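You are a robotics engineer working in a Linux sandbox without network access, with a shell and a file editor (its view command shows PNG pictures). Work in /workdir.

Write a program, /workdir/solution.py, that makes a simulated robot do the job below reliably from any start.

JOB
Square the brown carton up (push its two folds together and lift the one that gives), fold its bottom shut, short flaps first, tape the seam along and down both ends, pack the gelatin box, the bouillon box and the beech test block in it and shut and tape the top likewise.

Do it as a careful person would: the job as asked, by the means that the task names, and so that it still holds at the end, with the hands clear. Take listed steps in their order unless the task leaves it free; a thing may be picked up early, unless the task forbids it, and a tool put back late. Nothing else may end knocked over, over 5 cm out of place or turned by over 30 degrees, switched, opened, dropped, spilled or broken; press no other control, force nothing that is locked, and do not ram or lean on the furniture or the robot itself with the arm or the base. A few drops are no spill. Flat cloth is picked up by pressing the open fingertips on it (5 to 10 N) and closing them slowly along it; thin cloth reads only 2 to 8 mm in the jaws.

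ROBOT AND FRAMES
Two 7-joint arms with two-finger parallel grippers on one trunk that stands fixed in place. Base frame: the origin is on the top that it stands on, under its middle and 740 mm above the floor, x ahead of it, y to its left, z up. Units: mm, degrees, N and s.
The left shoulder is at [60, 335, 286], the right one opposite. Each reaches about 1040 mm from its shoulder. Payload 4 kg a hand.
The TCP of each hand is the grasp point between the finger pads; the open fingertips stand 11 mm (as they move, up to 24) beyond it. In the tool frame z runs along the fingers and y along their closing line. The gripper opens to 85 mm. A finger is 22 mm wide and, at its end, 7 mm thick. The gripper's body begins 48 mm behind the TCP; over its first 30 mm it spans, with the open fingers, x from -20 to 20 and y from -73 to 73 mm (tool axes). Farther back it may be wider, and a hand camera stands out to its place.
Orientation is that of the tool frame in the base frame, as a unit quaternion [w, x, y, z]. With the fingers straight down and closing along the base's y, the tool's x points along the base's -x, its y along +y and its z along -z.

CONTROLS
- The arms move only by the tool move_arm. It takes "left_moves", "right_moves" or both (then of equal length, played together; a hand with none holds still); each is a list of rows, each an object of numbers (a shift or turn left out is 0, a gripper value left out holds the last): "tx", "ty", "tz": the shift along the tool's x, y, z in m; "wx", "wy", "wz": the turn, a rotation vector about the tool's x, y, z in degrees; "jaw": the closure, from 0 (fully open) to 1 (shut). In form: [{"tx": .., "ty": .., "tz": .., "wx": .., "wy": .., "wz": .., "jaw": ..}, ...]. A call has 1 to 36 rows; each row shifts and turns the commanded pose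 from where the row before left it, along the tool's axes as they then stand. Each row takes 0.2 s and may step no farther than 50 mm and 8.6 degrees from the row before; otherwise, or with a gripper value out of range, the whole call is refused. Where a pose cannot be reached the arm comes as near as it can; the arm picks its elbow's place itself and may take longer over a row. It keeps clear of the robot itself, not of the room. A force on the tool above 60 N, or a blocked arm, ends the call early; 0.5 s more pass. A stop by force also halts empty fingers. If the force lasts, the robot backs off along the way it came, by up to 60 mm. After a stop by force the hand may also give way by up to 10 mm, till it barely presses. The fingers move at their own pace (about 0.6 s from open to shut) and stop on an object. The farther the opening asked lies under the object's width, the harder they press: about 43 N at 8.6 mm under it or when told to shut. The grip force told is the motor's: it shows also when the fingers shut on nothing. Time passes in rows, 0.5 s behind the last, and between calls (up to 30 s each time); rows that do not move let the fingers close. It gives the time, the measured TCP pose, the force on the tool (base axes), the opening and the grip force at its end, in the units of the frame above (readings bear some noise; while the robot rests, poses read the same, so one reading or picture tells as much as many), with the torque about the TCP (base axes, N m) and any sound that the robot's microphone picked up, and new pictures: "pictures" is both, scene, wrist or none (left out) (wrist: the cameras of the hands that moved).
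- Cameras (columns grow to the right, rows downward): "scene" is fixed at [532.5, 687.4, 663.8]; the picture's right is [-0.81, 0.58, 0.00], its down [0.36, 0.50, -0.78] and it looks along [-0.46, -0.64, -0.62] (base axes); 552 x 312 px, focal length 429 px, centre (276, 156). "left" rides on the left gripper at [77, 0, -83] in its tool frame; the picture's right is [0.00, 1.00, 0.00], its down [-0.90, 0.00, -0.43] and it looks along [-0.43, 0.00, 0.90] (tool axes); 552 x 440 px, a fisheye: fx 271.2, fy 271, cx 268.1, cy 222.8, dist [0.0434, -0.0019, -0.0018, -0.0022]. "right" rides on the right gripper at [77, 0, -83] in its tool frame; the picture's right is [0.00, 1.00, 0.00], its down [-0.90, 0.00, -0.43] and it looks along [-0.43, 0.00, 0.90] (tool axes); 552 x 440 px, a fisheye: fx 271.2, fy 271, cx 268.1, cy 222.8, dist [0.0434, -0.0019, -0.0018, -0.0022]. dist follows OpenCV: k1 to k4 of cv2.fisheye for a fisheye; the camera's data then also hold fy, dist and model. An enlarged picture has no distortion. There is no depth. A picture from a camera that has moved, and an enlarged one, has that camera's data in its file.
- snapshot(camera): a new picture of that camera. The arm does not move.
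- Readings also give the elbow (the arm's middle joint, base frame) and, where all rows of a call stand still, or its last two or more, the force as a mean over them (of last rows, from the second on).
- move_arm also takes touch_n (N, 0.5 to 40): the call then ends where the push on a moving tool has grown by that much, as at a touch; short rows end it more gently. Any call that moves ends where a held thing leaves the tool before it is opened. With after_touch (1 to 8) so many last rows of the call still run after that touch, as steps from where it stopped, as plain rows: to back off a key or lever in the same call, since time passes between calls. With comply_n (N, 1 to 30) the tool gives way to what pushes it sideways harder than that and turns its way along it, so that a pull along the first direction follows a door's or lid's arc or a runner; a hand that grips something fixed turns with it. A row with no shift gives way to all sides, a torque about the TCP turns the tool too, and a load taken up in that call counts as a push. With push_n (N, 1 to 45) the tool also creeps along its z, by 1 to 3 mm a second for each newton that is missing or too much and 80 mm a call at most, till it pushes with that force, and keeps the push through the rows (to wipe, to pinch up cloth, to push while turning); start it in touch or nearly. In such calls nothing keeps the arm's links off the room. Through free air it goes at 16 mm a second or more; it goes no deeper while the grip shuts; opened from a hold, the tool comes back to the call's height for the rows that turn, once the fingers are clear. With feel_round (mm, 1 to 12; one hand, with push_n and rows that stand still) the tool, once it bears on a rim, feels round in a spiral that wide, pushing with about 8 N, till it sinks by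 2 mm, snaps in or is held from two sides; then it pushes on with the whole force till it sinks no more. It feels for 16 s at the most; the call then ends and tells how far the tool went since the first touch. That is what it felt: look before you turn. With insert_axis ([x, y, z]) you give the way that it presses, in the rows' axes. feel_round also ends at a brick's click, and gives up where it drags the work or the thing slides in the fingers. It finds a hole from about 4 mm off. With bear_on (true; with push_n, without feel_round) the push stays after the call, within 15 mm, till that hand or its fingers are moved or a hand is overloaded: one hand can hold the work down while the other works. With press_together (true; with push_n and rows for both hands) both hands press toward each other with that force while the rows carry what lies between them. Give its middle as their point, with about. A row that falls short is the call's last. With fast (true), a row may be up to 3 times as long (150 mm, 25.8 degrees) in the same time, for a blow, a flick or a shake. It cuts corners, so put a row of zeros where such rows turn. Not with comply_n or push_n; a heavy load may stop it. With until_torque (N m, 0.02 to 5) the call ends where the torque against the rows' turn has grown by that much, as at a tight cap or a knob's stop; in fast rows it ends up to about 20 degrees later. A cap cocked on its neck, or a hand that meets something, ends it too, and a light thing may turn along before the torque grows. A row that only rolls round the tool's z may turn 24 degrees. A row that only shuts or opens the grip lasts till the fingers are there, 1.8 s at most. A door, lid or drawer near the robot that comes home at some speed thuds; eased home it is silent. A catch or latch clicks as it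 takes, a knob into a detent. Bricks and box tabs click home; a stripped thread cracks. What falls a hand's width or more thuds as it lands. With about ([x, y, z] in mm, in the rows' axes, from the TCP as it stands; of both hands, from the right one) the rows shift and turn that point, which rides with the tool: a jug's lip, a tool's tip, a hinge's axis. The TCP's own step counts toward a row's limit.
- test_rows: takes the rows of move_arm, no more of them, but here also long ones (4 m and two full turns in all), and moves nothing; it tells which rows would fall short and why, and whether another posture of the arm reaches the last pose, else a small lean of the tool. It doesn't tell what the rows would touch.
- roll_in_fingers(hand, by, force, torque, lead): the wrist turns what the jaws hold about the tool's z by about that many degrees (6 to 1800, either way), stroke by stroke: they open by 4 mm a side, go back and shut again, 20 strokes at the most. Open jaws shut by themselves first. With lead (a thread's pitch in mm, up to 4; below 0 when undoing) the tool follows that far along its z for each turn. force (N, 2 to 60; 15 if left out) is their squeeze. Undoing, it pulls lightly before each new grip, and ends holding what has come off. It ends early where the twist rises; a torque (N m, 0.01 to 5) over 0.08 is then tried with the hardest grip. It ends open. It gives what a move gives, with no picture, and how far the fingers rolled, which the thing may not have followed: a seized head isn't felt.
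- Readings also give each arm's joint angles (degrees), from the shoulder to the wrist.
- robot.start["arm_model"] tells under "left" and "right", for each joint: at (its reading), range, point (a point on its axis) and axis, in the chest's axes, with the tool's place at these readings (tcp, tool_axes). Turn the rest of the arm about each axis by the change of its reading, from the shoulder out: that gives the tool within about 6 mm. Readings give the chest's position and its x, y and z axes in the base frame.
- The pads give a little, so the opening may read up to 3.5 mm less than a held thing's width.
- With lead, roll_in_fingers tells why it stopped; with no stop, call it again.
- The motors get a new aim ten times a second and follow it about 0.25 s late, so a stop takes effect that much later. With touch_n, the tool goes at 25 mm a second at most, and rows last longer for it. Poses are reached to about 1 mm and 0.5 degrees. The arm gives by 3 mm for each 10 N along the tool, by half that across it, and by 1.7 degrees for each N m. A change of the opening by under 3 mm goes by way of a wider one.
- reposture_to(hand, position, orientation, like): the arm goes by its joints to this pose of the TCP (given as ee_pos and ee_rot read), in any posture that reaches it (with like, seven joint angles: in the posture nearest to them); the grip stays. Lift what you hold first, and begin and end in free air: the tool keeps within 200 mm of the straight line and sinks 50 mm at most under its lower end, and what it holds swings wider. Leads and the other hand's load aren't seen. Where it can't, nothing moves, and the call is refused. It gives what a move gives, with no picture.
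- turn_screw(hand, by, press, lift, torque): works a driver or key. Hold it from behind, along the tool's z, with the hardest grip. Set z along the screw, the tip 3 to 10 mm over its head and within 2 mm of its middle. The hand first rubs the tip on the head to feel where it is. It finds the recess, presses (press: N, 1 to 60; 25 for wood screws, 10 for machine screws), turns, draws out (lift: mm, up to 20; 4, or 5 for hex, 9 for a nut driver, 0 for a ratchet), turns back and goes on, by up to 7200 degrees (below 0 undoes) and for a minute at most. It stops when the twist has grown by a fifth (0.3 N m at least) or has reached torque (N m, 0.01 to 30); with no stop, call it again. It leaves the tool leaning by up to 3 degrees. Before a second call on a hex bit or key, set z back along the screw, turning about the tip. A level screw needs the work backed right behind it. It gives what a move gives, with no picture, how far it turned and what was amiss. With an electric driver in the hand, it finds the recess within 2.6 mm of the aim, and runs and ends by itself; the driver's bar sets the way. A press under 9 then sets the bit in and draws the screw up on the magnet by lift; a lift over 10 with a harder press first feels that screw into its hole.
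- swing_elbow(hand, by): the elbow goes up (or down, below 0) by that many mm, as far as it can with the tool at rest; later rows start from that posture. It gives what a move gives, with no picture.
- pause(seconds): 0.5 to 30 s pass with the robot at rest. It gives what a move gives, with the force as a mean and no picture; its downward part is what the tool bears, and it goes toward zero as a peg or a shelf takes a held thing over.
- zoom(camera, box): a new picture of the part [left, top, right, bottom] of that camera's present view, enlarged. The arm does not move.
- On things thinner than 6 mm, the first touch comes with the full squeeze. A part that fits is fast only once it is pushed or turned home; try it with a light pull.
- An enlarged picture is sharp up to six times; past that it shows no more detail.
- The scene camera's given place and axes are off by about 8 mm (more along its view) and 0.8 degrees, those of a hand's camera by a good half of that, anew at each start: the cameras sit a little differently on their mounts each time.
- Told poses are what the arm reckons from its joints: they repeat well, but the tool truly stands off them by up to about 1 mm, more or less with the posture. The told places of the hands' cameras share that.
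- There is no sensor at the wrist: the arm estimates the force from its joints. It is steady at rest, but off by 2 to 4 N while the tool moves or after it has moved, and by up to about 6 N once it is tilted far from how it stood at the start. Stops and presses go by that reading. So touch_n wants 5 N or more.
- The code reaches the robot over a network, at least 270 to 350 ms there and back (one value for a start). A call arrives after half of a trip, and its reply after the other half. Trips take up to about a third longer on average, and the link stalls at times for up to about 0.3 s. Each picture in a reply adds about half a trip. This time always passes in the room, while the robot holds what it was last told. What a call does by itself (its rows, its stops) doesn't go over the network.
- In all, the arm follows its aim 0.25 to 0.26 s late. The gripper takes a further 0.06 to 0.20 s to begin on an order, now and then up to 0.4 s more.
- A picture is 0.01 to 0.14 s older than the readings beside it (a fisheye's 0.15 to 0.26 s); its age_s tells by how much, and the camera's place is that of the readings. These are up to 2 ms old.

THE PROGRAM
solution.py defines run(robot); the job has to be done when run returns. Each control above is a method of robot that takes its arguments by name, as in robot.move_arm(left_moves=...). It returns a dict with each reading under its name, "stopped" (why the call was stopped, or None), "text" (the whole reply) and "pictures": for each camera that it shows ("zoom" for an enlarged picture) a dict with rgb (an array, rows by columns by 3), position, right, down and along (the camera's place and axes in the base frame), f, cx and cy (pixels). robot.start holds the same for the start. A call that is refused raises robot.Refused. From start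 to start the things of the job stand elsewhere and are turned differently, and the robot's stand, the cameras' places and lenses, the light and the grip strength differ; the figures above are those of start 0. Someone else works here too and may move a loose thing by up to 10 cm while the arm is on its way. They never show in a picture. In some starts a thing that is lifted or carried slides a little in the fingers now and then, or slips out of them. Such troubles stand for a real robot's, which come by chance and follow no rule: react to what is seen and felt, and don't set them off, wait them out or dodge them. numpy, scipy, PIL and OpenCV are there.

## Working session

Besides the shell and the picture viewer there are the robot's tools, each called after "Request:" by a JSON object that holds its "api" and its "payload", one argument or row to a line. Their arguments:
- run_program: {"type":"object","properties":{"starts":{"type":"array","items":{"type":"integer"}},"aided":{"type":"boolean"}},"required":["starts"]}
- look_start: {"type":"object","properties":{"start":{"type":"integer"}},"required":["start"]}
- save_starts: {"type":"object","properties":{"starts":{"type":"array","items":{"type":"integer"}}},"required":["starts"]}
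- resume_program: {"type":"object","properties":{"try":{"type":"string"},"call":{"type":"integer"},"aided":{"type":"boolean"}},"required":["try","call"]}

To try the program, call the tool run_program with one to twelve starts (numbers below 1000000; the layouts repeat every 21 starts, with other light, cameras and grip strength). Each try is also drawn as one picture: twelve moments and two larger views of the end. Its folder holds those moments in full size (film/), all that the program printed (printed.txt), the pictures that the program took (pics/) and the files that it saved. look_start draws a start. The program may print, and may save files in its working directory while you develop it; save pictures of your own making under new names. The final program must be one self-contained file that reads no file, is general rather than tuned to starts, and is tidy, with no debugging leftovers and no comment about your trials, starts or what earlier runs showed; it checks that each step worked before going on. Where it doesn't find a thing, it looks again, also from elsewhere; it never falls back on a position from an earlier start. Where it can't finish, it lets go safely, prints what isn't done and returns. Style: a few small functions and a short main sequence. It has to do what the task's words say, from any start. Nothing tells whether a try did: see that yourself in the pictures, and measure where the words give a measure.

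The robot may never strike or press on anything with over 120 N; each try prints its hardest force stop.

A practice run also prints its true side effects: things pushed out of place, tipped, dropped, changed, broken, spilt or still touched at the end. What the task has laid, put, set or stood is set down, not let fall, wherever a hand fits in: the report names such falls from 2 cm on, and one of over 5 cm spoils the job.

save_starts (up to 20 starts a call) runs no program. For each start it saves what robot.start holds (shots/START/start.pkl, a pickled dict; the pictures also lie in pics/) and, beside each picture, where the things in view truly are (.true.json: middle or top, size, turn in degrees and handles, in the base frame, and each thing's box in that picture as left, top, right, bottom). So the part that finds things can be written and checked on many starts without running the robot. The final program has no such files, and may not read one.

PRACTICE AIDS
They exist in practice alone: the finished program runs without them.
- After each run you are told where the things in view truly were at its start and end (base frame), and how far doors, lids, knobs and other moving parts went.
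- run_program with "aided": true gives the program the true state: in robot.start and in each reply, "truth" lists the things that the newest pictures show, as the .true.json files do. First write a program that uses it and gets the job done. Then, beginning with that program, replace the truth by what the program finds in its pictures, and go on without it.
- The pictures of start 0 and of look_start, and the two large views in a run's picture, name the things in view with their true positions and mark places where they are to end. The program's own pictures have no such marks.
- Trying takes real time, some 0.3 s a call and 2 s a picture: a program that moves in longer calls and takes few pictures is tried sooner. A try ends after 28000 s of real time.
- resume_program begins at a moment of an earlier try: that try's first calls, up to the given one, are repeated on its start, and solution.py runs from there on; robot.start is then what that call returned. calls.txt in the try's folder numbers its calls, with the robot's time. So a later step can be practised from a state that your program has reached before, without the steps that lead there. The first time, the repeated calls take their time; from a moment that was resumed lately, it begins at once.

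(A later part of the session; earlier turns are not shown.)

```bash
cd /workdir; ls; ls src dev; wc -l src/*.py; cat src/a_geometry.py src/b_motion.py
```

```text
__pycache__
dev
pics
runs
shots
solution.py
src
start0
dev:
__pycache__
config.py
data.py
dry.py
dry2.py
ed.py
hand.png
lib.py
mk.sh
plan.py
prog.py
resurvey.py
sheet.py
steps.py
topview.py

src:
a_geometry.py
b_motion.py
c_vision.py
d_things.py
e_scene.py
f_job.py
z_dev.py
  119 src/a_geometry.py
  279 src/b_motion.py
  103 src/c_vision.py
   90 src/d_things.py
  197 src/e_scene.py
  425 src/f_job.py
   94 src/z_dev.py
 1307 total
"""Squares up a flat carton, tapes its bottom, packs three things in it and tapes its top.

Lengths are in mm, angles in degrees, forces in N. A pose is a 4 x 4 matrix in the base frame.
"""
import itertools
import re
from functools import partial

import cv2
import numpy as np
from scipy.optimize import least_squares
from scipy.spatial.transform import Rotation

X, Y, Z = np.eye(3)
inv, norm = np.linalg.inv, np.linalg.norm
HANDS = ("left", "right")
OTHER = {"left": "right", "right": "left"}
SIDE = {"left": 1, "right": -1}


class Failed(Exception):
    """A step did not work."""


class Dropped(Failed):
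    """What a hand held has left it."""


# ---------------------------------------------------------------- geometry

def sin(angle):
    return np.sin(np.radians(angle))


def cos(angle):
    return np.cos(np.radians(angle))


def unit(v):
    return np.asarray(v, float) / norm(v, axis=-1, keepdims=True)


def heading(angle):
    return X * cos(angle) + Y * sin(angle)


def bearing(v):
    return np.degrees(np.arctan2(v[1], v[0]))


def turn(axis, angle):
    return Rotation.from_rotvec(unit(axis) * angle, degrees=True).as_matrix()


def turn_of(R):
    return Rotation.from_matrix(R).as_rotvec(degrees=True)


def pose(p, R=np.eye(3)):
    T = np.eye(4)
    T[:3, :3], T[:3, 3] = R, p
    return T


def axes(z, x):
    """The rotation with this z axis whose x axis is nearest to x."""
    y = unit(np.cross(z, x))
    return np.column_stack([np.cross(y, unit(z)), y, unit(z)])


def leaning(out, lean):
    """A hand that points down and has its wrist and its camera leant toward out."""
    return axes(-Z * cos(lean) - out * sin(lean), out)


def shifted(T, by):
    return pose(by) @ T


def carried(T, points):
    """Points, or balls (points with a radius), taken from the frame T to the frame that T is in."""
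    moved = points[..., :3] @ T[..., :3, :3].swapaxes(-1, -2) + T[..., None, :3, 3]
    rest = np.broadcast_to(points[..., 3:], moved.shape[:-1] + (points.shape[-1] - 3,))
    return np.concatenate([moved, rest], -1)


def apart(A, B):
    """Distance and angle between two poses."""
    return norm(A[:3, 3] - B[:3, 3]), norm(turn_of(A[:3, :3].T @ B[:3, :3]))


def between(A, B, share):
    R = Rotation.from_rotvec(turn_of(A[:3, :3].T @ B[:3, :3]) * share, degrees=True).as_matrix()
    return pose(A[:3, 3] + (B[:3, 3] - A[:3, 3]) * share, A[:3, :3] @ R)


def subdivided(paths, step, angle):
    """Equally long paths, cut alike into pieces no longer than step and angle."""
    out = [[path[0]] for path in paths]
    for i in range(1, len(paths[0])):
        longest = np.max([apart(path[i - 1], path[i]) for path in paths], 0) / (step, angle)
        n = max(1, int(np.ceil(longest.max() - 1e-6)))
        for path, fine in zip(paths, out):
            fine += [between(path[i - 1], path[i], (k + 1) / n) for k in range(n)]
    return out


def ball_gap(A, B):
    """The least gap between two sets of balls."""
    A, B = A[..., :, None, :], B[..., None, :, :]
    return (norm(A[..., :3] - B[..., :3], axis=-1) - A[..., 3] - B[..., 3]).min((-1, -2))


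def box_gap(balls, T, half):
    """The least gap between a set of balls and a box."""
    d = np.abs((balls[..., :3] - T[:3, 3]) @ T[:3, :3]) - half
    return (norm(np.maximum(d, 0), axis=-1) + np.minimum(d.max(-1), 0) - balls[..., 3]).min(-1)


# ---------------------------------------------------------------- arms

TRUNK = np.array([[0, 0, 15, 55], [40, 0, 72, 34], [0, 0, 72, 34], [-50, 0, 72, 38]]
                 + [[(80 - z) / 8, 0, z, 24] for z in range(110, 1100, 40)]
                 + [[60, y, z, 50] for y in (330, -330) for z in range(25, 250, 50)], float)
FINGERTIPS = np.array([[x, y, 23.7] for x in (11, -11) for y in (5, -5)])


def hand_balls(opening):
    """Balls that cover a hand, in its tool frame."""
    y, s = opening / 2 + 6, opening / 85
    half = np.array([[0, y, 12 - 13 * s, 11], [0, y + 8, -18 - 13 * s, 17],
                     [0, 42 + 12 * s, -62 - 5 * s, 20], [57, 26, -152, 24]])
    body = [[0, 0, -72, 25], [0, 0, -120, 42], [-40, 0, -100, 22], [80, 0, -100, 20],
            [0, 0, -170, 40], [0, 0, -215, 40], [0, 0, -260, 48]]
    return np.vstack([half, half * [1, -1, 1, 1], body])


def touching(point, R, direction):
    """The tool pose at which the fingertips, coming along direction, just touch point."""
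    corners = FINGERTIPS @ R.T
    reach = corners @ direction
    return pose(point - corners[reach > reach.max() - 0.01].mean(0), R)


class Chain:
    """Kinematics of one arm, for many postures at once."""

    def __init__(self, model, chest):
        self.zero = np.array(model["at"])
        self.low, self.high = np.array(model["range"], float).T
        self.points, self.axes = np.array(model["point"]) + chest, unit(model["axis"])
        tool_axes = np.array(model["tool_axes"])
        self.tool = pose(model["tcp"] + chest, axes(tool_axes[2], tool_axes[0]))
        self.cross = np.array([np.cross(np.eye(3), axis) for axis in self.axes])

    def forward(self, q):
        """Tool poses, joint points and joint axes."""
        angle = (q - self.zero).T[..., None, None]
        cross, points = self.cross[:, None], self.points[:, None, :, None]
        M = np.tile(np.eye(4), (7, len(q), 1, 1))
        M[..., :3, :3] += sin(angle) * cross + (1 - cos(angle)) * (cross @ cross)
        M[..., :3, 3:] = points - M[..., :3, :3] @ points
        M = np.array(list(itertools.accumulate(M, np.matmul)))
        points = (M[..., :3, :3] @ points + M[..., :3, 3:])[..., 0]
        directions = (M[..., :3, :3] @ self.axes[:, None, :, None])[..., 0]
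        return M[-1] @ self.tool, points.swapaxes(0, 1), directions.swapaxes(0, 1)

    def solve(self, T, q, rounds):
        """The postures that q settle into for the pose T, and which of them reach it."""
        for _ in range(rounds):
            F, points, directions = self.forward(q)
            twist = np.radians(turn_of(T[:3, :3] @ F[:, :3, :3].swapaxes(1, 2)))
            error = np.hstack([T[:3, 3] - F[:, :3, 3], 200 * twist])
            size = norm(error, axis=1)
            if size.max() < 0.3:
                break
            J = np.concatenate([np.cross(directions, F[:, None, :3, 3] - points), 200 * directions], 2)
            error *= 120 / np.maximum(size, 120)[:, None]
            change = J @ np.linalg.solve(J.swapaxes(1, 2) @ J + 100 * np.eye(6), error[..., None])
            q = np.clip(q + np.degrees(change[..., 0]), self.low, self.high)
        return q, size < 1

    def follow(self, path, q):
        """The runs of postures (run, step, joint) that follow the whole path from near q."""
        runs = np.zeros((len(q), 0, 7))
        for i, T in enumerate(path):
            q, good = self.solve(T, q, 6 if i else 40)
            q, runs = q[good], np.concatenate([runs, q[:, None]], 1)[good]
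            if not len(q):
                break
        return runs

    def balls(self, q, hand):
        """Balls that cover the upper arm (7), the forearm (5) and the hand."""
        T, points, _ = self.forward(q)
        centres = np.concatenate([np.linspace(points[:, 1], points[:, 3], 7, axis=1),
                                  np.linspace(points[:, 3], points[:, 5], 6, axis=1)[:, 1:]], 1)
        radii = np.tile([62, 55, 50, 48, 48, 55, 62, 55, 45, 42, 42, 52], (len(q), 1))
        return np.concatenate([np.dstack([centres, radii]), carried(T, hand)], 1)


def merit(ease, room):
    return ease + 10 * np.sqrt(np.clip(room, 0, 80)) + 10 * min(room, 0)


def route(start, goal, free, low, high):
    """A short chain of postures with free straight ways between them, by two random trees."""
    def grow(tree, target):
        branch = min(tree, key=lambda b: norm(b[-1] - target))
        for q in np.linspace(branch[-1], target, int(np.abs(target - branch[-1]).max() / 20) + 2)[1:]:
            if not free(branch[-1], q):
                break
            branch = branch + [q]
            tree.append(branch)
        return branch

    if free(start, goal):
        return [start, goal]
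    chance, trees = np.random.RandomState(0), ([[start]], [[goal]])
    for k in range(1500):
        target = start + (goal - start) * chance.rand() + chance.randn(7) * (20 + k / 5)
        one = grow(trees[k % 2], np.clip(target, low, high))
        two = grow(trees[1 - k % 2], one[-1])
        if np.allclose(one[-1], two[-1]):
            rest, way = (two + one[::-1] if k % 2 else one + two[::-1])[1:], [start]
            while rest:
                i = next(i for i in range(len(rest))[::-1] if i == 0 or free(way[-1], rest[i]))
                way, rest = way + [rest[i]], rest[i + 1:]
            return way
    raise Failed("an arm finds no free way")


class Arms:
    """Moves the two arms and keeps them clear of the robot, the room and the things."""

    def __init__(self, robot):
        self.robot, self.reply = robot, robot.start
        chest = np.array(robot.start["chest position"])
        self.chain = {h: Chain(robot.start["arm_model"][h], chest) for h in HANDS}
        self.aim = {h: self.at(h) for h in HANDS}
        self.held, self.heard = {}, ""
        self.furniture, self.things = [], []

    def at(self, h):
        w, *xyz = self.reply[h + "_ee_rot"]
        return pose(self.reply[h + "_ee_pos"], Rotation.from_quat([*xyz, w]).as_matrix())

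    def joints(self, h):
        return np.clip(self.reply[h + "_joint angles"], self.chain[h].low, self.chain[h].high)

    def opening(self, h):
        return self.reply[h + "_grip_width"]

    def give(self, h):
        """How far the hand is pushed off its aim."""
        return self.at(h)[:3, 3] - self.aim[h][:3, 3]

    def move(self, paths, step=40, angle=8, opening=None, **options):
        """Takes the hands along their paths together. Returns False if a touch ended the move."""
        hands = list(paths)
        rest = subdivided([[self.aim[h], *np.reshape(paths[h], (-1, 4, 4))] for h in hands], step, angle)
        while len(rest[0]) > 1:
            rest = subdivided([[self.aim[h]] + path[1:] for h, path in zip(hands, rest)], 45, 8.3)
            rows = {h + "_moves": [self.row(A, B, opening) for A, B in zip(path, path[1:37])]
                    for h, path in zip(hands, rest)}
            self.reply = self.robot.move_arm(**rows, **options)
            self.heard += " ".join(re.findall("heard:(.*)", self.reply["text"]))
            why = self.reply["stopped"] or ("out of reach" if "out of reach" in self.reply["text"] else "")
            row = re.search(r"in row (\d+)", why)
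            done = int(row[1]) - 1 if row else min(36, len(rest[0]) - 1) - bool(why)
            rest = [path[done:] for path in rest]
            for h, path in zip(hands, rest):
                self.aim[h] = self.at(h) if why else path[0]
                if "as was asked" in why:
                    way, got = (T[:3, 3] - path[0][:3, 3] for T in (path[1], self.at(h)))
                    self.aim[h] = between(path[0], path[1], got @ way / (way @ way + 1e-9))
                self.check_hold(h)
            if "as was asked" in why:
                return False
            if why and "left the tool" not in why:
                raise Failed(f"a move ended early ({why})")
        return True

    @staticmethod
    def row(A, B, opening):
        D = inv(A) @ B
        row = dict(zip(("tx", "ty", "tz", "wx", "wy", "wz"), np.r_[D[:3, 3] / 1000, turn_of(D[:3, :3])].tolist()))
        return row if opening is None else {**row, "jaw": float(1 - opening / 85)}

    def shift(self, hands, by, **options):
        return self.move({h: shifted(self.aim[h], by) for h in hands}, **options)

    def set_opening(self, hands, opening):
        if any(abs(self.opening(h) - opening) > 2 for h in hands):
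            self.shift(hands, 0 * Z, opening=opening)

    def check_hold(self, h):
        if h in self.held and self.opening(h) < 12:
            raise Dropped(f"the {self.held.pop(h)[0].name} left the fingers")

    def body(self, h, opening=None):
        """Balls that cover a hand and what it holds."""
        balls = hand_balls(self.opening(h) if opening is None else opening)
        if h in self.held:
            thing, grip = self.held[h]
            balls = np.vstack([balls, carried(inv(grip), thing.balls())])
        return balls

    def balls(self, h):
        return self.chain[h].balls(self.joints(h)[None], self.body(h))[0]

    def obstacles(self):
        lifted = [thing for thing, _ in self.held.values()]
        return self.furniture + [t.box() for t in self.things if t not in lifted and t.pose is not None]

    def clearance(self, h, q, at_work=False, in_step=False):
        """The room round each posture. A hand at work may touch things; an arm in step is judged elsewhere."""
        balls = self.chain[h].balls(q, self.body(h))
        robot = TRUNK if in_step else np.vstack([TRUNK, self.balls(OTHER[h])])
        shy = balls[:, :12] if at_work else balls
        gaps = [(shy[..., 2] - shy[..., 3]).min(1), ball_gap(balls[:, 3:], robot),
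                ball_gap(balls[:, 11:], balls[:, :4]), ball_gap(balls[:, 12:24], balls[:, 4:9])]
        gaps += [box_gap(balls[:, 1:], *box) for box in self.furniture]
        return np.min(gaps + [box_gap(shy[:, 1:], *box) for box in self.obstacles()], 0)

    def ways(self, h, path, in_step):
        """The better ways of following the path, each as its ease, its room, its first posture and its balls."""
        chain, now = self.chain[h], self.joints(h)
        chance, ways = np.random.RandomState(0), []
        seeds = np.vstack([now, now + chance.randn(20, 7) * 25, chance.uniform(chain.low, chain.high, (100, 7)) * 0.8])
        for run in chain.follow(path, seeds):
            play, some = np.minimum(run - chain.low, chain.high - run).min(0), np.vstack([run[:-1:len(run) // 12 + 1], run[-1]])
            ease = (8 * np.sqrt(np.minimum(play, 30)).sum() + min(np.abs(run[:, [1, 5]]).min(), 20)
                    - 0.12 * np.abs(run[0] - now).max())
            ways.append((ease, self.clearance(h, some, True, in_step).min(), run[0], chain.balls(some, self.body(h))))
        return sorted(ways, key=lambda way: -merit(*way[:2]))[:25]

    def postures(self, paths, least_room=-10):
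        """The best postures from which one arm, or both in step, can follow these paths, or None."""
        choices, fine = [], subdivided(list(paths.values()), 40, 10)
        for ways in itertools.product(*(self.ways(h, path, len(paths) == 2) for h, path in zip(paths, fine))):
            ease, rooms, starts, balls = zip(*ways)
            room = min(*rooms, ball_gap(*balls).min() if len(balls) == 2 else np.inf)
            if room > least_room:
                choices.append((merit(sum(ease), room), dict(zip(paths, starts))))
        return max(choices, key=lambda choice: choice[0])[1] if choices else None

    def can(self, h, path, least_room=8):
        stretch = norm(np.array(path)[:, :3] @ [0, 0, -310, 1] - self.chain[h].points[1], axis=1)
        return 250 < stretch.min() and stretch.max() < 725 and self.postures({h: path}, least_room) is not None

    def reach(self, paths):
        """Takes the hands through free air to the starts of their paths, ready to follow them."""
        goals = self.postures(paths)
        if goals is None:
            raise Failed(f"out of reach for the {' and the '.join(paths)} arm")
        order = sorted(paths, key=lambda h: -ball_gap(self.chain[h].balls(goals[h][None], self.body(h))[0], self.balls(OTHER[h])))
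        if len(order) == 2 and self.clearance(order[0], goals[order[0]][None], True) < 0:
            self.rest(order[1])
        for h in order:
            self.travel(h, paths[h][0], goals[h])

    def travel(self, h, T, goal):
        chain, ends = self.chain[h], np.array([self.joints(h), goal])
        end_room = self.clearance(h, ends)

        def free(a, b):
            q = np.linspace(a, b, int(np.abs(a - b).max() / 3) + 2)
            wanted = (end_room - 2 + 0.5 * np.abs(q[:, None] - ends).max(2)).min(1)
            return (self.clearance(h, q) > np.minimum(wanted, 25)).all()

        def hops(a, b):
            p = chain.forward(np.linspace(a, b, 9))[0][:, :3, 3]
            if p[:, 2].min() > p[[0, -1], 2].min() - 30 and norm(p - np.linspace(p[0], p[-1], 9), axis=1).max() < 150:
                return [b]
            return hops(a, (a + b) / 2) + hops((a + b) / 2, b)

        way = route(*ends, free, chain.low + 3, chain.high - 3)
        stations = np.array([q for a, b in zip(way, way[1:]) for q in hops(a, b)])
        for q, station in zip(stations, [*chain.forward(stations)[0][:-1], T]):
            self.hop(h, station, q)

    def rest(self, *hands):
        """Takes hands out of each other's way."""
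        for h in hands:
            T = pose([350, 420 * SIDE[h], 380], leaning(heading(45 * SIDE[h]), 0))
            if apart(T, self.aim[h])[0] > 5:
                self.reach({h: [T]})

    def hop(self, h, T, q):
        *xyz, w = Rotation.from_matrix(T[:3, :3]).as_quat().tolist()
        self.reply = self.robot.reposture_to(hand=h, position=T[:3, 3].tolist(), orientation=[w, *xyz], like=q.tolist())
        self.aim[h] = self.at(h) if self.reply["stopped"] else T
        self.check_hold(h)
        if self.reply["stopped"]:
            raise Failed(f"a move ended early ({self.reply['stopped']})")
```

```bash
cd /workdir; cat src/c_vision.py src/d_things.py
```

```text
# ---------------------------------------------------------------- pictures

FOCAL, WIDE, HIGH = 240, 760, 520                # the distortion-free picture
RAYS = unit(np.dstack([*np.meshgrid(np.arange(WIDE) - WIDE / 2, np.arange(HIGH) - HIGH / 2),
                       np.full((HIGH, WIDE), FOCAL)])).astype(np.float32)
CAMERA = pose([77, 0, -83], axes([-0.4305, 0, 0.9026], Y))
TINTS = {"bench": (-0.10, 0.07), "brown": (0.20, -0.35), "green": (-0.22, -0.20),   # log red/green, log blue/green
         "purple": (0.16, 0.26), "red": (0.90, -0.17), "amber": (0.50, -0.80)}


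def view(eye, target, up):
    """The tool pose that has the hand's camera at eye and shows the target above the fingers."""
    along = np.subtract(target, eye)
    return pose(eye, axes(along, np.cross(along, up)) @ turn(X, -10)) @ inv(CAMERA)


class Picture:
    """A hand camera's picture, freed of the fisheye's distortion and of its colour cast."""

    def __init__(self, shot, robot_balls):
        self.told = self.pose = pose(shot["position"], axes(shot["along"], shot["right"]))
        angle = np.arccos(RAYS[..., 2])
        scale = np.polyval([*shot["dist"][::-1], 1], angle ** 2) / np.sinc(angle / np.pi)
        source = RAYS[..., :2] * scale[..., None] * (shot["f"], shot["fy"]) + (shot["cx"], shot["cy"])
        rgb = cv2.remap(cv2.GaussianBlur(shot["rgb"].astype(np.float32), (0, 0), 0.6),
                        source.astype(np.float32), None, cv2.INTER_LINEAR)
        self.grey = rgb.mean(2).astype(np.uint8)
        self.tint = np.log((rgb[..., ::2] + 4) / (rgb[..., 1:2] + 4))
        self.clear = (rgb.max(2) > 25) & (angle < 1.0)
        for *centre, radius in carried(inv(self.pose), robot_balls).astype(np.float32):
            if norm(centre) > radius:
                self.clear &= RAYS @ np.array(centre) < np.sqrt(norm(centre) ** 2 - radius ** 2)

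    def correct(self, mount, cast):
        self.pose, self.tint = self.told @ mount, self.tint - np.float32(cast)
        return self

    def votes(self, colours):
        """1 where a pixel has one of the colours, -1 where it has another, 0 where the robot hides it."""
        off = {name: norm(self.tint - np.float32(tint), axis=2) for name, tint in TINTS.items()}
        own = np.min([off.pop(name) for name in colours], 0)
        other = np.min(list(off.values()), 0)
        return np.clip(3 * (other - own) / (other + own), -1, 1) * self.clear

    def pixels(self, points):
        local = (points - self.pose[:3, 3]) @ self.pose[:3, :3]
        return local[..., :2] * FOCAL / np.maximum(local[..., 2:], 10) + (WIDE / 2, HIGH / 2)

    def sample(self, image, points):
        return cv2.remap(image.astype(np.float32), self.pixels(points).astype(np.float32), None, cv2.INTER_LINEAR)

    def cover(self, image, solids):
        """The pixels of the image that these convex solids would cover."""
        pixels = self.pixels(solids)
        low = np.clip(pixels.min((0, 1)), 0, (WIDE - 1, HIGH - 1)).astype(int)
        high = np.clip(pixels.max((0, 1)) + 2, 1, (WIDE, HIGH)).astype(int)
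        mask = np.zeros((high - low)[::-1], np.uint8)
        for outline in ((pixels - low) * 16).astype(np.int32):
            cv2.fillConvexPoly(mask, cv2.convexHull(outline), 1, shift=4)
        return image[low[1]:high[1], low[0]:high[0]][mask.view(bool)]


def mount_error(pictures):
    """How a camera sits off its told place: rays to the same detail from two places have to meet."""
    sift, matcher, pairs = cv2.SIFT_create(contrastThreshold=0.015), cv2.BFMatcher(), []
    details = [(p, *sift.detectAndCompute(p.grey, p.clear.astype(np.uint8))) for p in pictures]
    for (one, spots, codes), (two, other_spots, other_codes) in itertools.combinations(details, 2):
        pairs += [((one.told, two.told), (spots[a.queryIdx].pt, other_spots[a.trainIdx].pt))
                  for a, b in matcher.knnMatch(codes, other_codes, 2) if a.distance < 0.75 * b.distance]
    places, pixels = map(np.array, zip(*pairs))
    rays = unit(np.insert(pixels - 0.25 - (WIDE / 2, HIGH / 2), 2, FOCAL, axis=2))

    def mount(x):
        return pose(3 * x[:3], Rotation.from_rotvec(0.3 * x[3:], degrees=True).as_matrix())

    def misses(x):
        T = places @ mount(x)
        way = unit(T[:, 1, :3, 3] - T[:, 0, :3, 3])
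        a, b = np.cross(way, (T[..., :3, :3] @ rays[..., None])[..., 0].swapaxes(0, 1))
        return FOCAL * (np.cross(a, b) * way).sum(1) / np.hypot(norm(a, axis=1), norm(b, axis=1))

    x = np.zeros(6)
    for limit in (3, 1, 0.5):
        x = least_squares(lambda x: np.r_[limit * np.arctan(misses(x) / limit), 0.4 * x], x).x
    return mount(x)


def climb(score, x, steps, halvings):
    """Pattern search for the highest score. Returns its place."""
    x, best = np.array(x, float), score(np.array(x, float))
    single = np.diag(steps)[np.nonzero(steps)]
    pairs = [a + sign * b for a, b in itertools.combinations(single[:4], 2) for sign in (1, -1)]
    moves = np.vstack([single, *pairs])
    for scale in 0.5 ** np.arange(halvings + 1):
        before = None
        while best != before:
            before = best
            for move in np.vstack([moves, -moves]) * scale:
                while (value := score(x + move)) > best:
                    best, x = value, x + move
    return x


# ---------------------------------------------------------------- things

CORNERS = np.array(list(itertools.product((-1, 1), repeat=3)))
LENGTH, WIDTH, DEPTH, FLAP, BOARD = 220, 150, 101, 76, 4     # the carton's inner size, flaps and thickness


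def slab(centre, size):
    return np.add(centre, CORNERS * size / 2)


def lying_at(x, y, yaw):
    return pose([x, y, 0], turn(Z, yaw))


class Thing:
    """Something made of convex solids. Its origin is on the bench, its x axis along its length."""

    form = give = np.zeros(0)                                # what bends in it, and the steps to try that in

    def __init__(self, name, colours, shape=None):
        self.name, self.colours, self.shape, self.pose = name, colours, np.array(shape), None

    def solids(self, form):
        return self.shape

    def bounds(self):
        points = self.solids(self.form).reshape(-1, 3)
        return (points.max(0) + points.min(0)) / 2, (points.max(0) - points.min(0)) / 2

    def box(self):
        centre, half = self.bounds()
        return self.pose @ pose(centre), half

    def balls(self):
        """A row of balls along each solid."""
        return np.array([[*centre, norm(s[0] - s[3]) / 2] for s in self.solids(self.form)
                         for centre in np.linspace(s[:4].mean(0), s[4:].mean(0), 7)[1::2]])


class Item(Thing):
    """A box to pack. The fingers close on its y sides; slot is its place in the carton."""

    def __init__(self, name, colour, size, slot):
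        super().__init__(name, [colour], [slab(size[2] / 2 * Z, size)])
        self.size, self.slot = size, slot


class Gun(Thing):
    """The tape gun on its side, from the middle of its handle."""

    ROLLER = pose([228.3, -34.1, 29], turn(Z, 53))           # x toward the blade, z along the axle
    ROLLER_RADIUS = 12.5

    def __init__(self):
        roll = [carried(lying_at(123, 26, yaw), slab(29 * Z, [103, 34, 48])) for yaw in range(0, 180, 36)]
        nose = carried(lying_at(205, -20, -35), slab(29 * Z, [70, 8, 48]))
        super().__init__("tape gun", ["red", "amber"], [slab(29 * Z, [130, 22, 26]), *roll, nose])


class Carton(Thing):
    """Its form is the angle between its walls and the angles of its upper short and long flaps."""

    def __init__(self):
        super().__init__("carton", ["brown", "amber"])
        self.stance, self.form = "lying", np.array([2.0, 0, 0])

    @property
    def give(self):
        return [4, 0, 0 if self.stance == "lying" else 8]

    @property
    def rim(self):
        """The height of the upper long flaps' folds."""
        return DEPTH + (2.5 if self.stance == "upright" else FLAP)

    def solids(self, form):
        side, end = WIDTH / 2 * heading(max(form[0], 2)), LENGTH / 2 * X
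        corners, rim, panels = [end - side, end + side, side - end, -end - side], self.rim * Z, []
        for a, b, flap in zip(corners, corners[1:] + corners[:1], [*form[1:]] * 2):
            out = unit([b[1] - a[1], a[0] - b[0], 0])
            panels += [[a, b - a, rim, BOARD * out],
                       [a + rim, b - a, FLAP * (Z * cos(flap) - out * sin(flap)), BOARD * out]]
        if self.stance == "upright":
            panels.append([corners[3], 2 * end, 2 * side, BOARD * Z])
        solids = np.c_[np.ones(8), CORNERS > 0] @ np.array(panels)
        if self.stance == "lying":
            return solids[..., [0, 2, 1]] + [0, -FLAP - DEPTH / 2, side[1] + BOARD]
        return solids
```

```bash
cd /workdir; cat src/e_scene.py
```

```text
# ---------------------------------------------------------------- finding things

CELL = 8
GRID = np.dstack([*np.mgrid[-960:960:CELL, -960:960:CELL], np.zeros((1920 // CELL,) * 2)])
SURVEY = [([200, 180, 560], [60, 150, 0], -X),               # eye, target and up of the left hand's views
          ([220, 60, 450], [100, 380, 0], -Y),
          ([330, 370, 450], [120, 90, 0], X - Y),
          ([420, 200, 440], [130, 130, 0], X + Y)]


def survey_views(h):
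    return [view(*np.array(row) * [1, SIDE[h], 1]) for row in SURVEY]


def without_specks(mask, least_width):
    disc = cv2.getStructuringElement(cv2.MORPH_ELLIPSE, (least_width // CELL | 1,) * 2)
    return cv2.morphologyEx(np.uint8(mask), cv2.MORPH_OPEN, disc)


def largest_patch(mask):
    _, labels, stats, _ = cv2.connectedComponentsWithStats(without_specks(mask, 100))
    return labels == 1 + np.argmax(np.r_[stats[1:, cv2.CC_STAT_AREA], 0])


def within(points, box, margin=0):
    """Which points lie over or under a level box."""
    T, half = box
    return (np.abs(carried(inv(T), points))[..., :2] < half[:2] + margin).all(-1)


def spanning(T, low, high):
    """The box between two corners in the frame T."""
    return T @ pose(np.add(low, high) / 2), np.abs(np.subtract(high, low)) / 2


class Scene:
    """Knows where the bench and the things are, and looks for them with the hands' cameras."""

    def __init__(self, robot):
        self.robot, self.arms = robot, Arms(robot)
        self.carton, self.gun = Carton(), Gun()
        self.items = [Item("gelatin box", "purple", [85, 54, 30], lying_at(-32, -23, 90)),
                      Item("bouillon box", "green", [75, 46, 32], lying_at(33, -25, 90)),
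                      Item("beech test block", "brown", [40, 60, 35], lying_at(0, 47, -90))]
        self.arms.things = [self.carton, self.gun, *self.items]
        self.calibration = {h: (np.eye(4), 0) for h in HANDS}
        self.bench = self.open_bench = self.site = self.gun_hand = None

    def picture(self, h):
        shot = self.robot.snapshot(camera=h)["pictures"][h]
        return Picture(shot, np.vstack([TRUNK, *map(self.arms.balls, HANDS)])).correct(*self.calibration[h])

    def picture_from(self, h, T):
        self.arms.reach({h: [T]})
        return self.picture(h)

    def survey(self):
        """Calibrates both cameras, maps the bench, finds the things and picks the place to work at."""
        arms, pictures = self.arms, []
        arms.furniture = [(pose(out * (reach + 1000)), np.array([1000, 1000, height])) for out, reach, height in
                          ((X, 610, 2000), (-X, 90, 2000), (Y, 700, 2000), (-Y, 700, 2000), (X, 380, 280))]
        arms.move({h: shifted(arms.aim[h], (400 - arms.aim[h][2, 3]) * Z) for h in HANDS})
        for h in sorted(HANDS, key=lambda h: SIDE[h] * arms.aim[h][1, 3]):
            arms.rest(OTHER[h])
            own = [self.picture_from(h, T) for T in survey_views(h)]
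            near = (norm(GRID - 100 * X, axis=2) < 280) & (own[0].sample(own[0].clear, GRID) == 1)
            tints = own[0].sample(own[0].tint, GRID)[near]
            bluer_half = tints[np.argsort(tints @ [1, -1])[:len(tints) // 2]]
            self.calibration[h] = mount_error(own), np.median(bluer_half, 0) - TINTS["bench"]
            pictures += [p.correct(*self.calibration[h]) for p in own]
        self.take_stock(pictures)

    def take_stock(self, pictures):
        self.map_bench(pictures)
        for thing in self.arms.things:
            self.find(thing, pictures)
        self.gun_hand = "left" if self.gun.pose[1, 3] > 0 else "right"
        self.site = lying_at(230, -88, 0) if self.gun_hand == "left" else lying_at(236, 88, -90)

    def map_bench(self, pictures):
        """Finds the bench and the instruction board on it. Behind and beside the bench the arms keep out."""
        def share(masks):
            seen = np.sum([p.sample(mask & p.clear, GRID) for p, mask in zip(pictures, masks)], 0)
            return seen / np.maximum(looks, 1)

        looks = np.sum([p.sample(p.clear, GRID) for p in pictures], 0)
        blue, brown = share(p.tint @ [-1, 1] > 0.1 for p in pictures), share(p.votes(["brown"]) > 0 for p in pictures)
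        top = without_specks(cv2.morphologyEx(np.uint8(blue > 0.5), cv2.MORPH_CLOSE, np.ones((3, 3))), 110) > 0
        centre, size, angle = cv2.minAreaRect(GRID[top][:, :2].astype(np.float32))
        T, (long, short) = lying_at(*centre, angle + 90 * (size[0] < size[1])), np.sort(size)[::-1] / 2
        self.bench = T, np.array([long, short, 0])
        card = largest_patch(within(GRID, self.bench) & (brown > 0.7))
        board = GRID[largest_patch(within(GRID, self.bench, -20) & (blue < 0.35) & (looks > 0.9) & ~card)]
        T = T @ lying_at(0, 0, 180 * (carried(inv(T), GRID[card])[:, 1].mean() > 0))     # y toward the wall
        far = np.sign(T[:3, 0] @ T[:3, 3])
        self.arms.furniture = [spanning(T, [-2000, short, 0], [2000, 2000, 2000]),
                               spanning(T, [far * long, -2000, 0], [far * 2000, 2000, 2000]),
                               spanning(T, [-far * (long + 220), 100, 0], [-far * 2000, 2000, 280]),
                               spanning(T, [-far * (long + 200), -2000, 0], [-far * 2000, 2000, 120])]
        self.open_bench = within(GRID, self.bench)
        if len(board):
            def front(frame):
                points = carried(inv(frame), board)
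                return points[points[:, 1] < points[:, 1].min() + 50]

            T = max((T @ lying_at(0, 0, yaw) for yaw in range(-30, 31, 2)), key=lambda frame: len(front(frame)))
            (left, y, _), (right, _, _) = front(T).min(0) - CELL, front(T).max(0) + CELL
            self.arms.furniture.append(spanning(T @ pose(y * Y, turn(X, -25)), [left, 0, 0], [right, 250, 310]))
            self.open_bench &= ~within(GRID, spanning(T, [left - 20, y - 20, 0], [right + 20, 2000, 0]))

    def fit(self, thing, pictures, guesses):
        """Fits the thing's outline to its colours in the pictures. Returns its pose and form, or None."""
        votes = [p.votes(thing.colours) for p in pictures]

        def covered(x, grown=1):
            solids = carried(lying_at(*x[:3]), thing.solids(x[3:]) * [grown, grown, 1])
            return np.concatenate([p.cover(v, solids) for p, v in zip(pictures, votes)])

        def score(x):
            return covered(x).sum() - 5 * np.abs(x[3:] - thing.form).sum()

        steps = [8, 8, 4, *thing.give]
        starts = sorted((np.r_[T[:2, 3], bearing(T[:3, 0]), thing.form] for T in guesses), key=score)
        x = climb(score, max((climb(score, x, steps, 0) for x in starts[-3:]), key=score), steps, 4)
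        inner, outer = covered(x), covered(x, 1.4)
        filled = (inner > 0).sum() / max(100, (inner != 0).sum())
        spilt = ((outer > 0.8).sum() - (inner > 0.8).sum()) / max(100, (outer != 0).sum() - (inner != 0).sum())
        self.quality = filled, spilt
        return (lying_at(*x[:3]), x[3:]) if filled > 0.5 and spilt < 0.5 else None

    def likely_poses(self, thing, pictures):
        """Poses round the spot of the bench that looks most like the thing."""
        centre, half = thing.bounds()
        votes = np.array([p.sample(p.votes(thing.colours), GRID + centre[2] * Z) for p in pictures])
        share = np.maximum(votes, 0).sum(0) / (np.abs(votes).sum(0) + 0.1) * self.open_bench
        spread = np.sqrt(half[0] * half[1]) / CELL
        blob = cv2.GaussianBlur(share, (0, 0), 0.6 * spread) - 1.3 * cv2.GaussianBlur(share, (0, 0), 1.6 * spread)
        x, y, _ = GRID.reshape(-1, 3)[blob.argmax()]
        return [lying_at(x, y, yaw) @ pose(-centre) for yaw in range(0, 360, 20)]

    def recognise(self, thing, pictures):
        """Looks for the thing in these pictures, first where it was. Returns whether it is there."""
        found = thing.pose is not None and self.fit(thing, pictures, [thing.pose])
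        if not found:
            found = self.fit(thing, pictures, self.likely_poses(thing, pictures))
            if found and thing is self.carton and found[1][0] < 15:
                found = self.slots_first(found[0], pictures), found[1]
        if found:
            thing.pose, thing.form = found
        return bool(found)

    @staticmethod
    def slots_first(T, pictures):
        """Turns the flat carton's pose so that x points from the slots in its upper layer to the fold that gives."""
        lines = np.array([[[x, y, 12] for y in np.r_[-115:-60:5, 65:120:5]] for x in np.arange(-12, 13) - (LENGTH - WIDTH) / 2])

        def darkness(T):
            greys = [np.median(p.sample(p.grey, carried(T, lines)), axis=1) for p in pictures
                     if p.sample(p.clear, carried(T, lines)).mean() > 0.9]
            return np.mean([np.median(grey) - grey.min() for grey in greys] or 0)

        return max((T, T @ lying_at(0, 0, 180)), key=darkness)

    def find(self, thing, pictures):
        """Finds the thing in these pictures, or else by looking round."""
        if self.recognise(thing, pictures):
            return
        for h in HANDS:
            if h not in self.arms.held:
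                self.arms.rest(OTHER[h])
                if self.recognise(thing, [self.picture_from(h, T) for T in survey_views(h)]):
                    return
        raise Failed(f"the {thing.name} is nowhere to be seen")

    def look_at_carton(self):
        """Finds the carton from both sides, or with the one hand that is free."""
        centre, pictures = self.site[:3, 3], []
        for h in sorted(set(HANDS) - set(self.arms.held), key=lambda h: SIDE[h] * self.arms.aim[h][1, 3]):
            out = np.array([110, 240 * SIDE[h], 0])
            pictures.append(self.picture_from(h, view(centre + out + 500 * Z, centre + 80 * Z, out)))
        self.find(self.carton, pictures)
        return pictures

    def approach(self, thing, plan):
        """Takes the hands to the starts of the paths that plan() gives, anew if the thing has been moved."""
        for _ in range(4):
            paths, before = plan(), thing.box()[0]
            self.arms.reach(paths)
            self.find(thing, [self.picture(h) for h in paths])
            distance, angle = apart(before, thing.box()[0])
            if distance < 20 and angle < 15:
                return plan()
            if thing is self.carton:
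                self.look_at_carton()
        raise Failed(f"the {thing.name} does not stay in its place")
```

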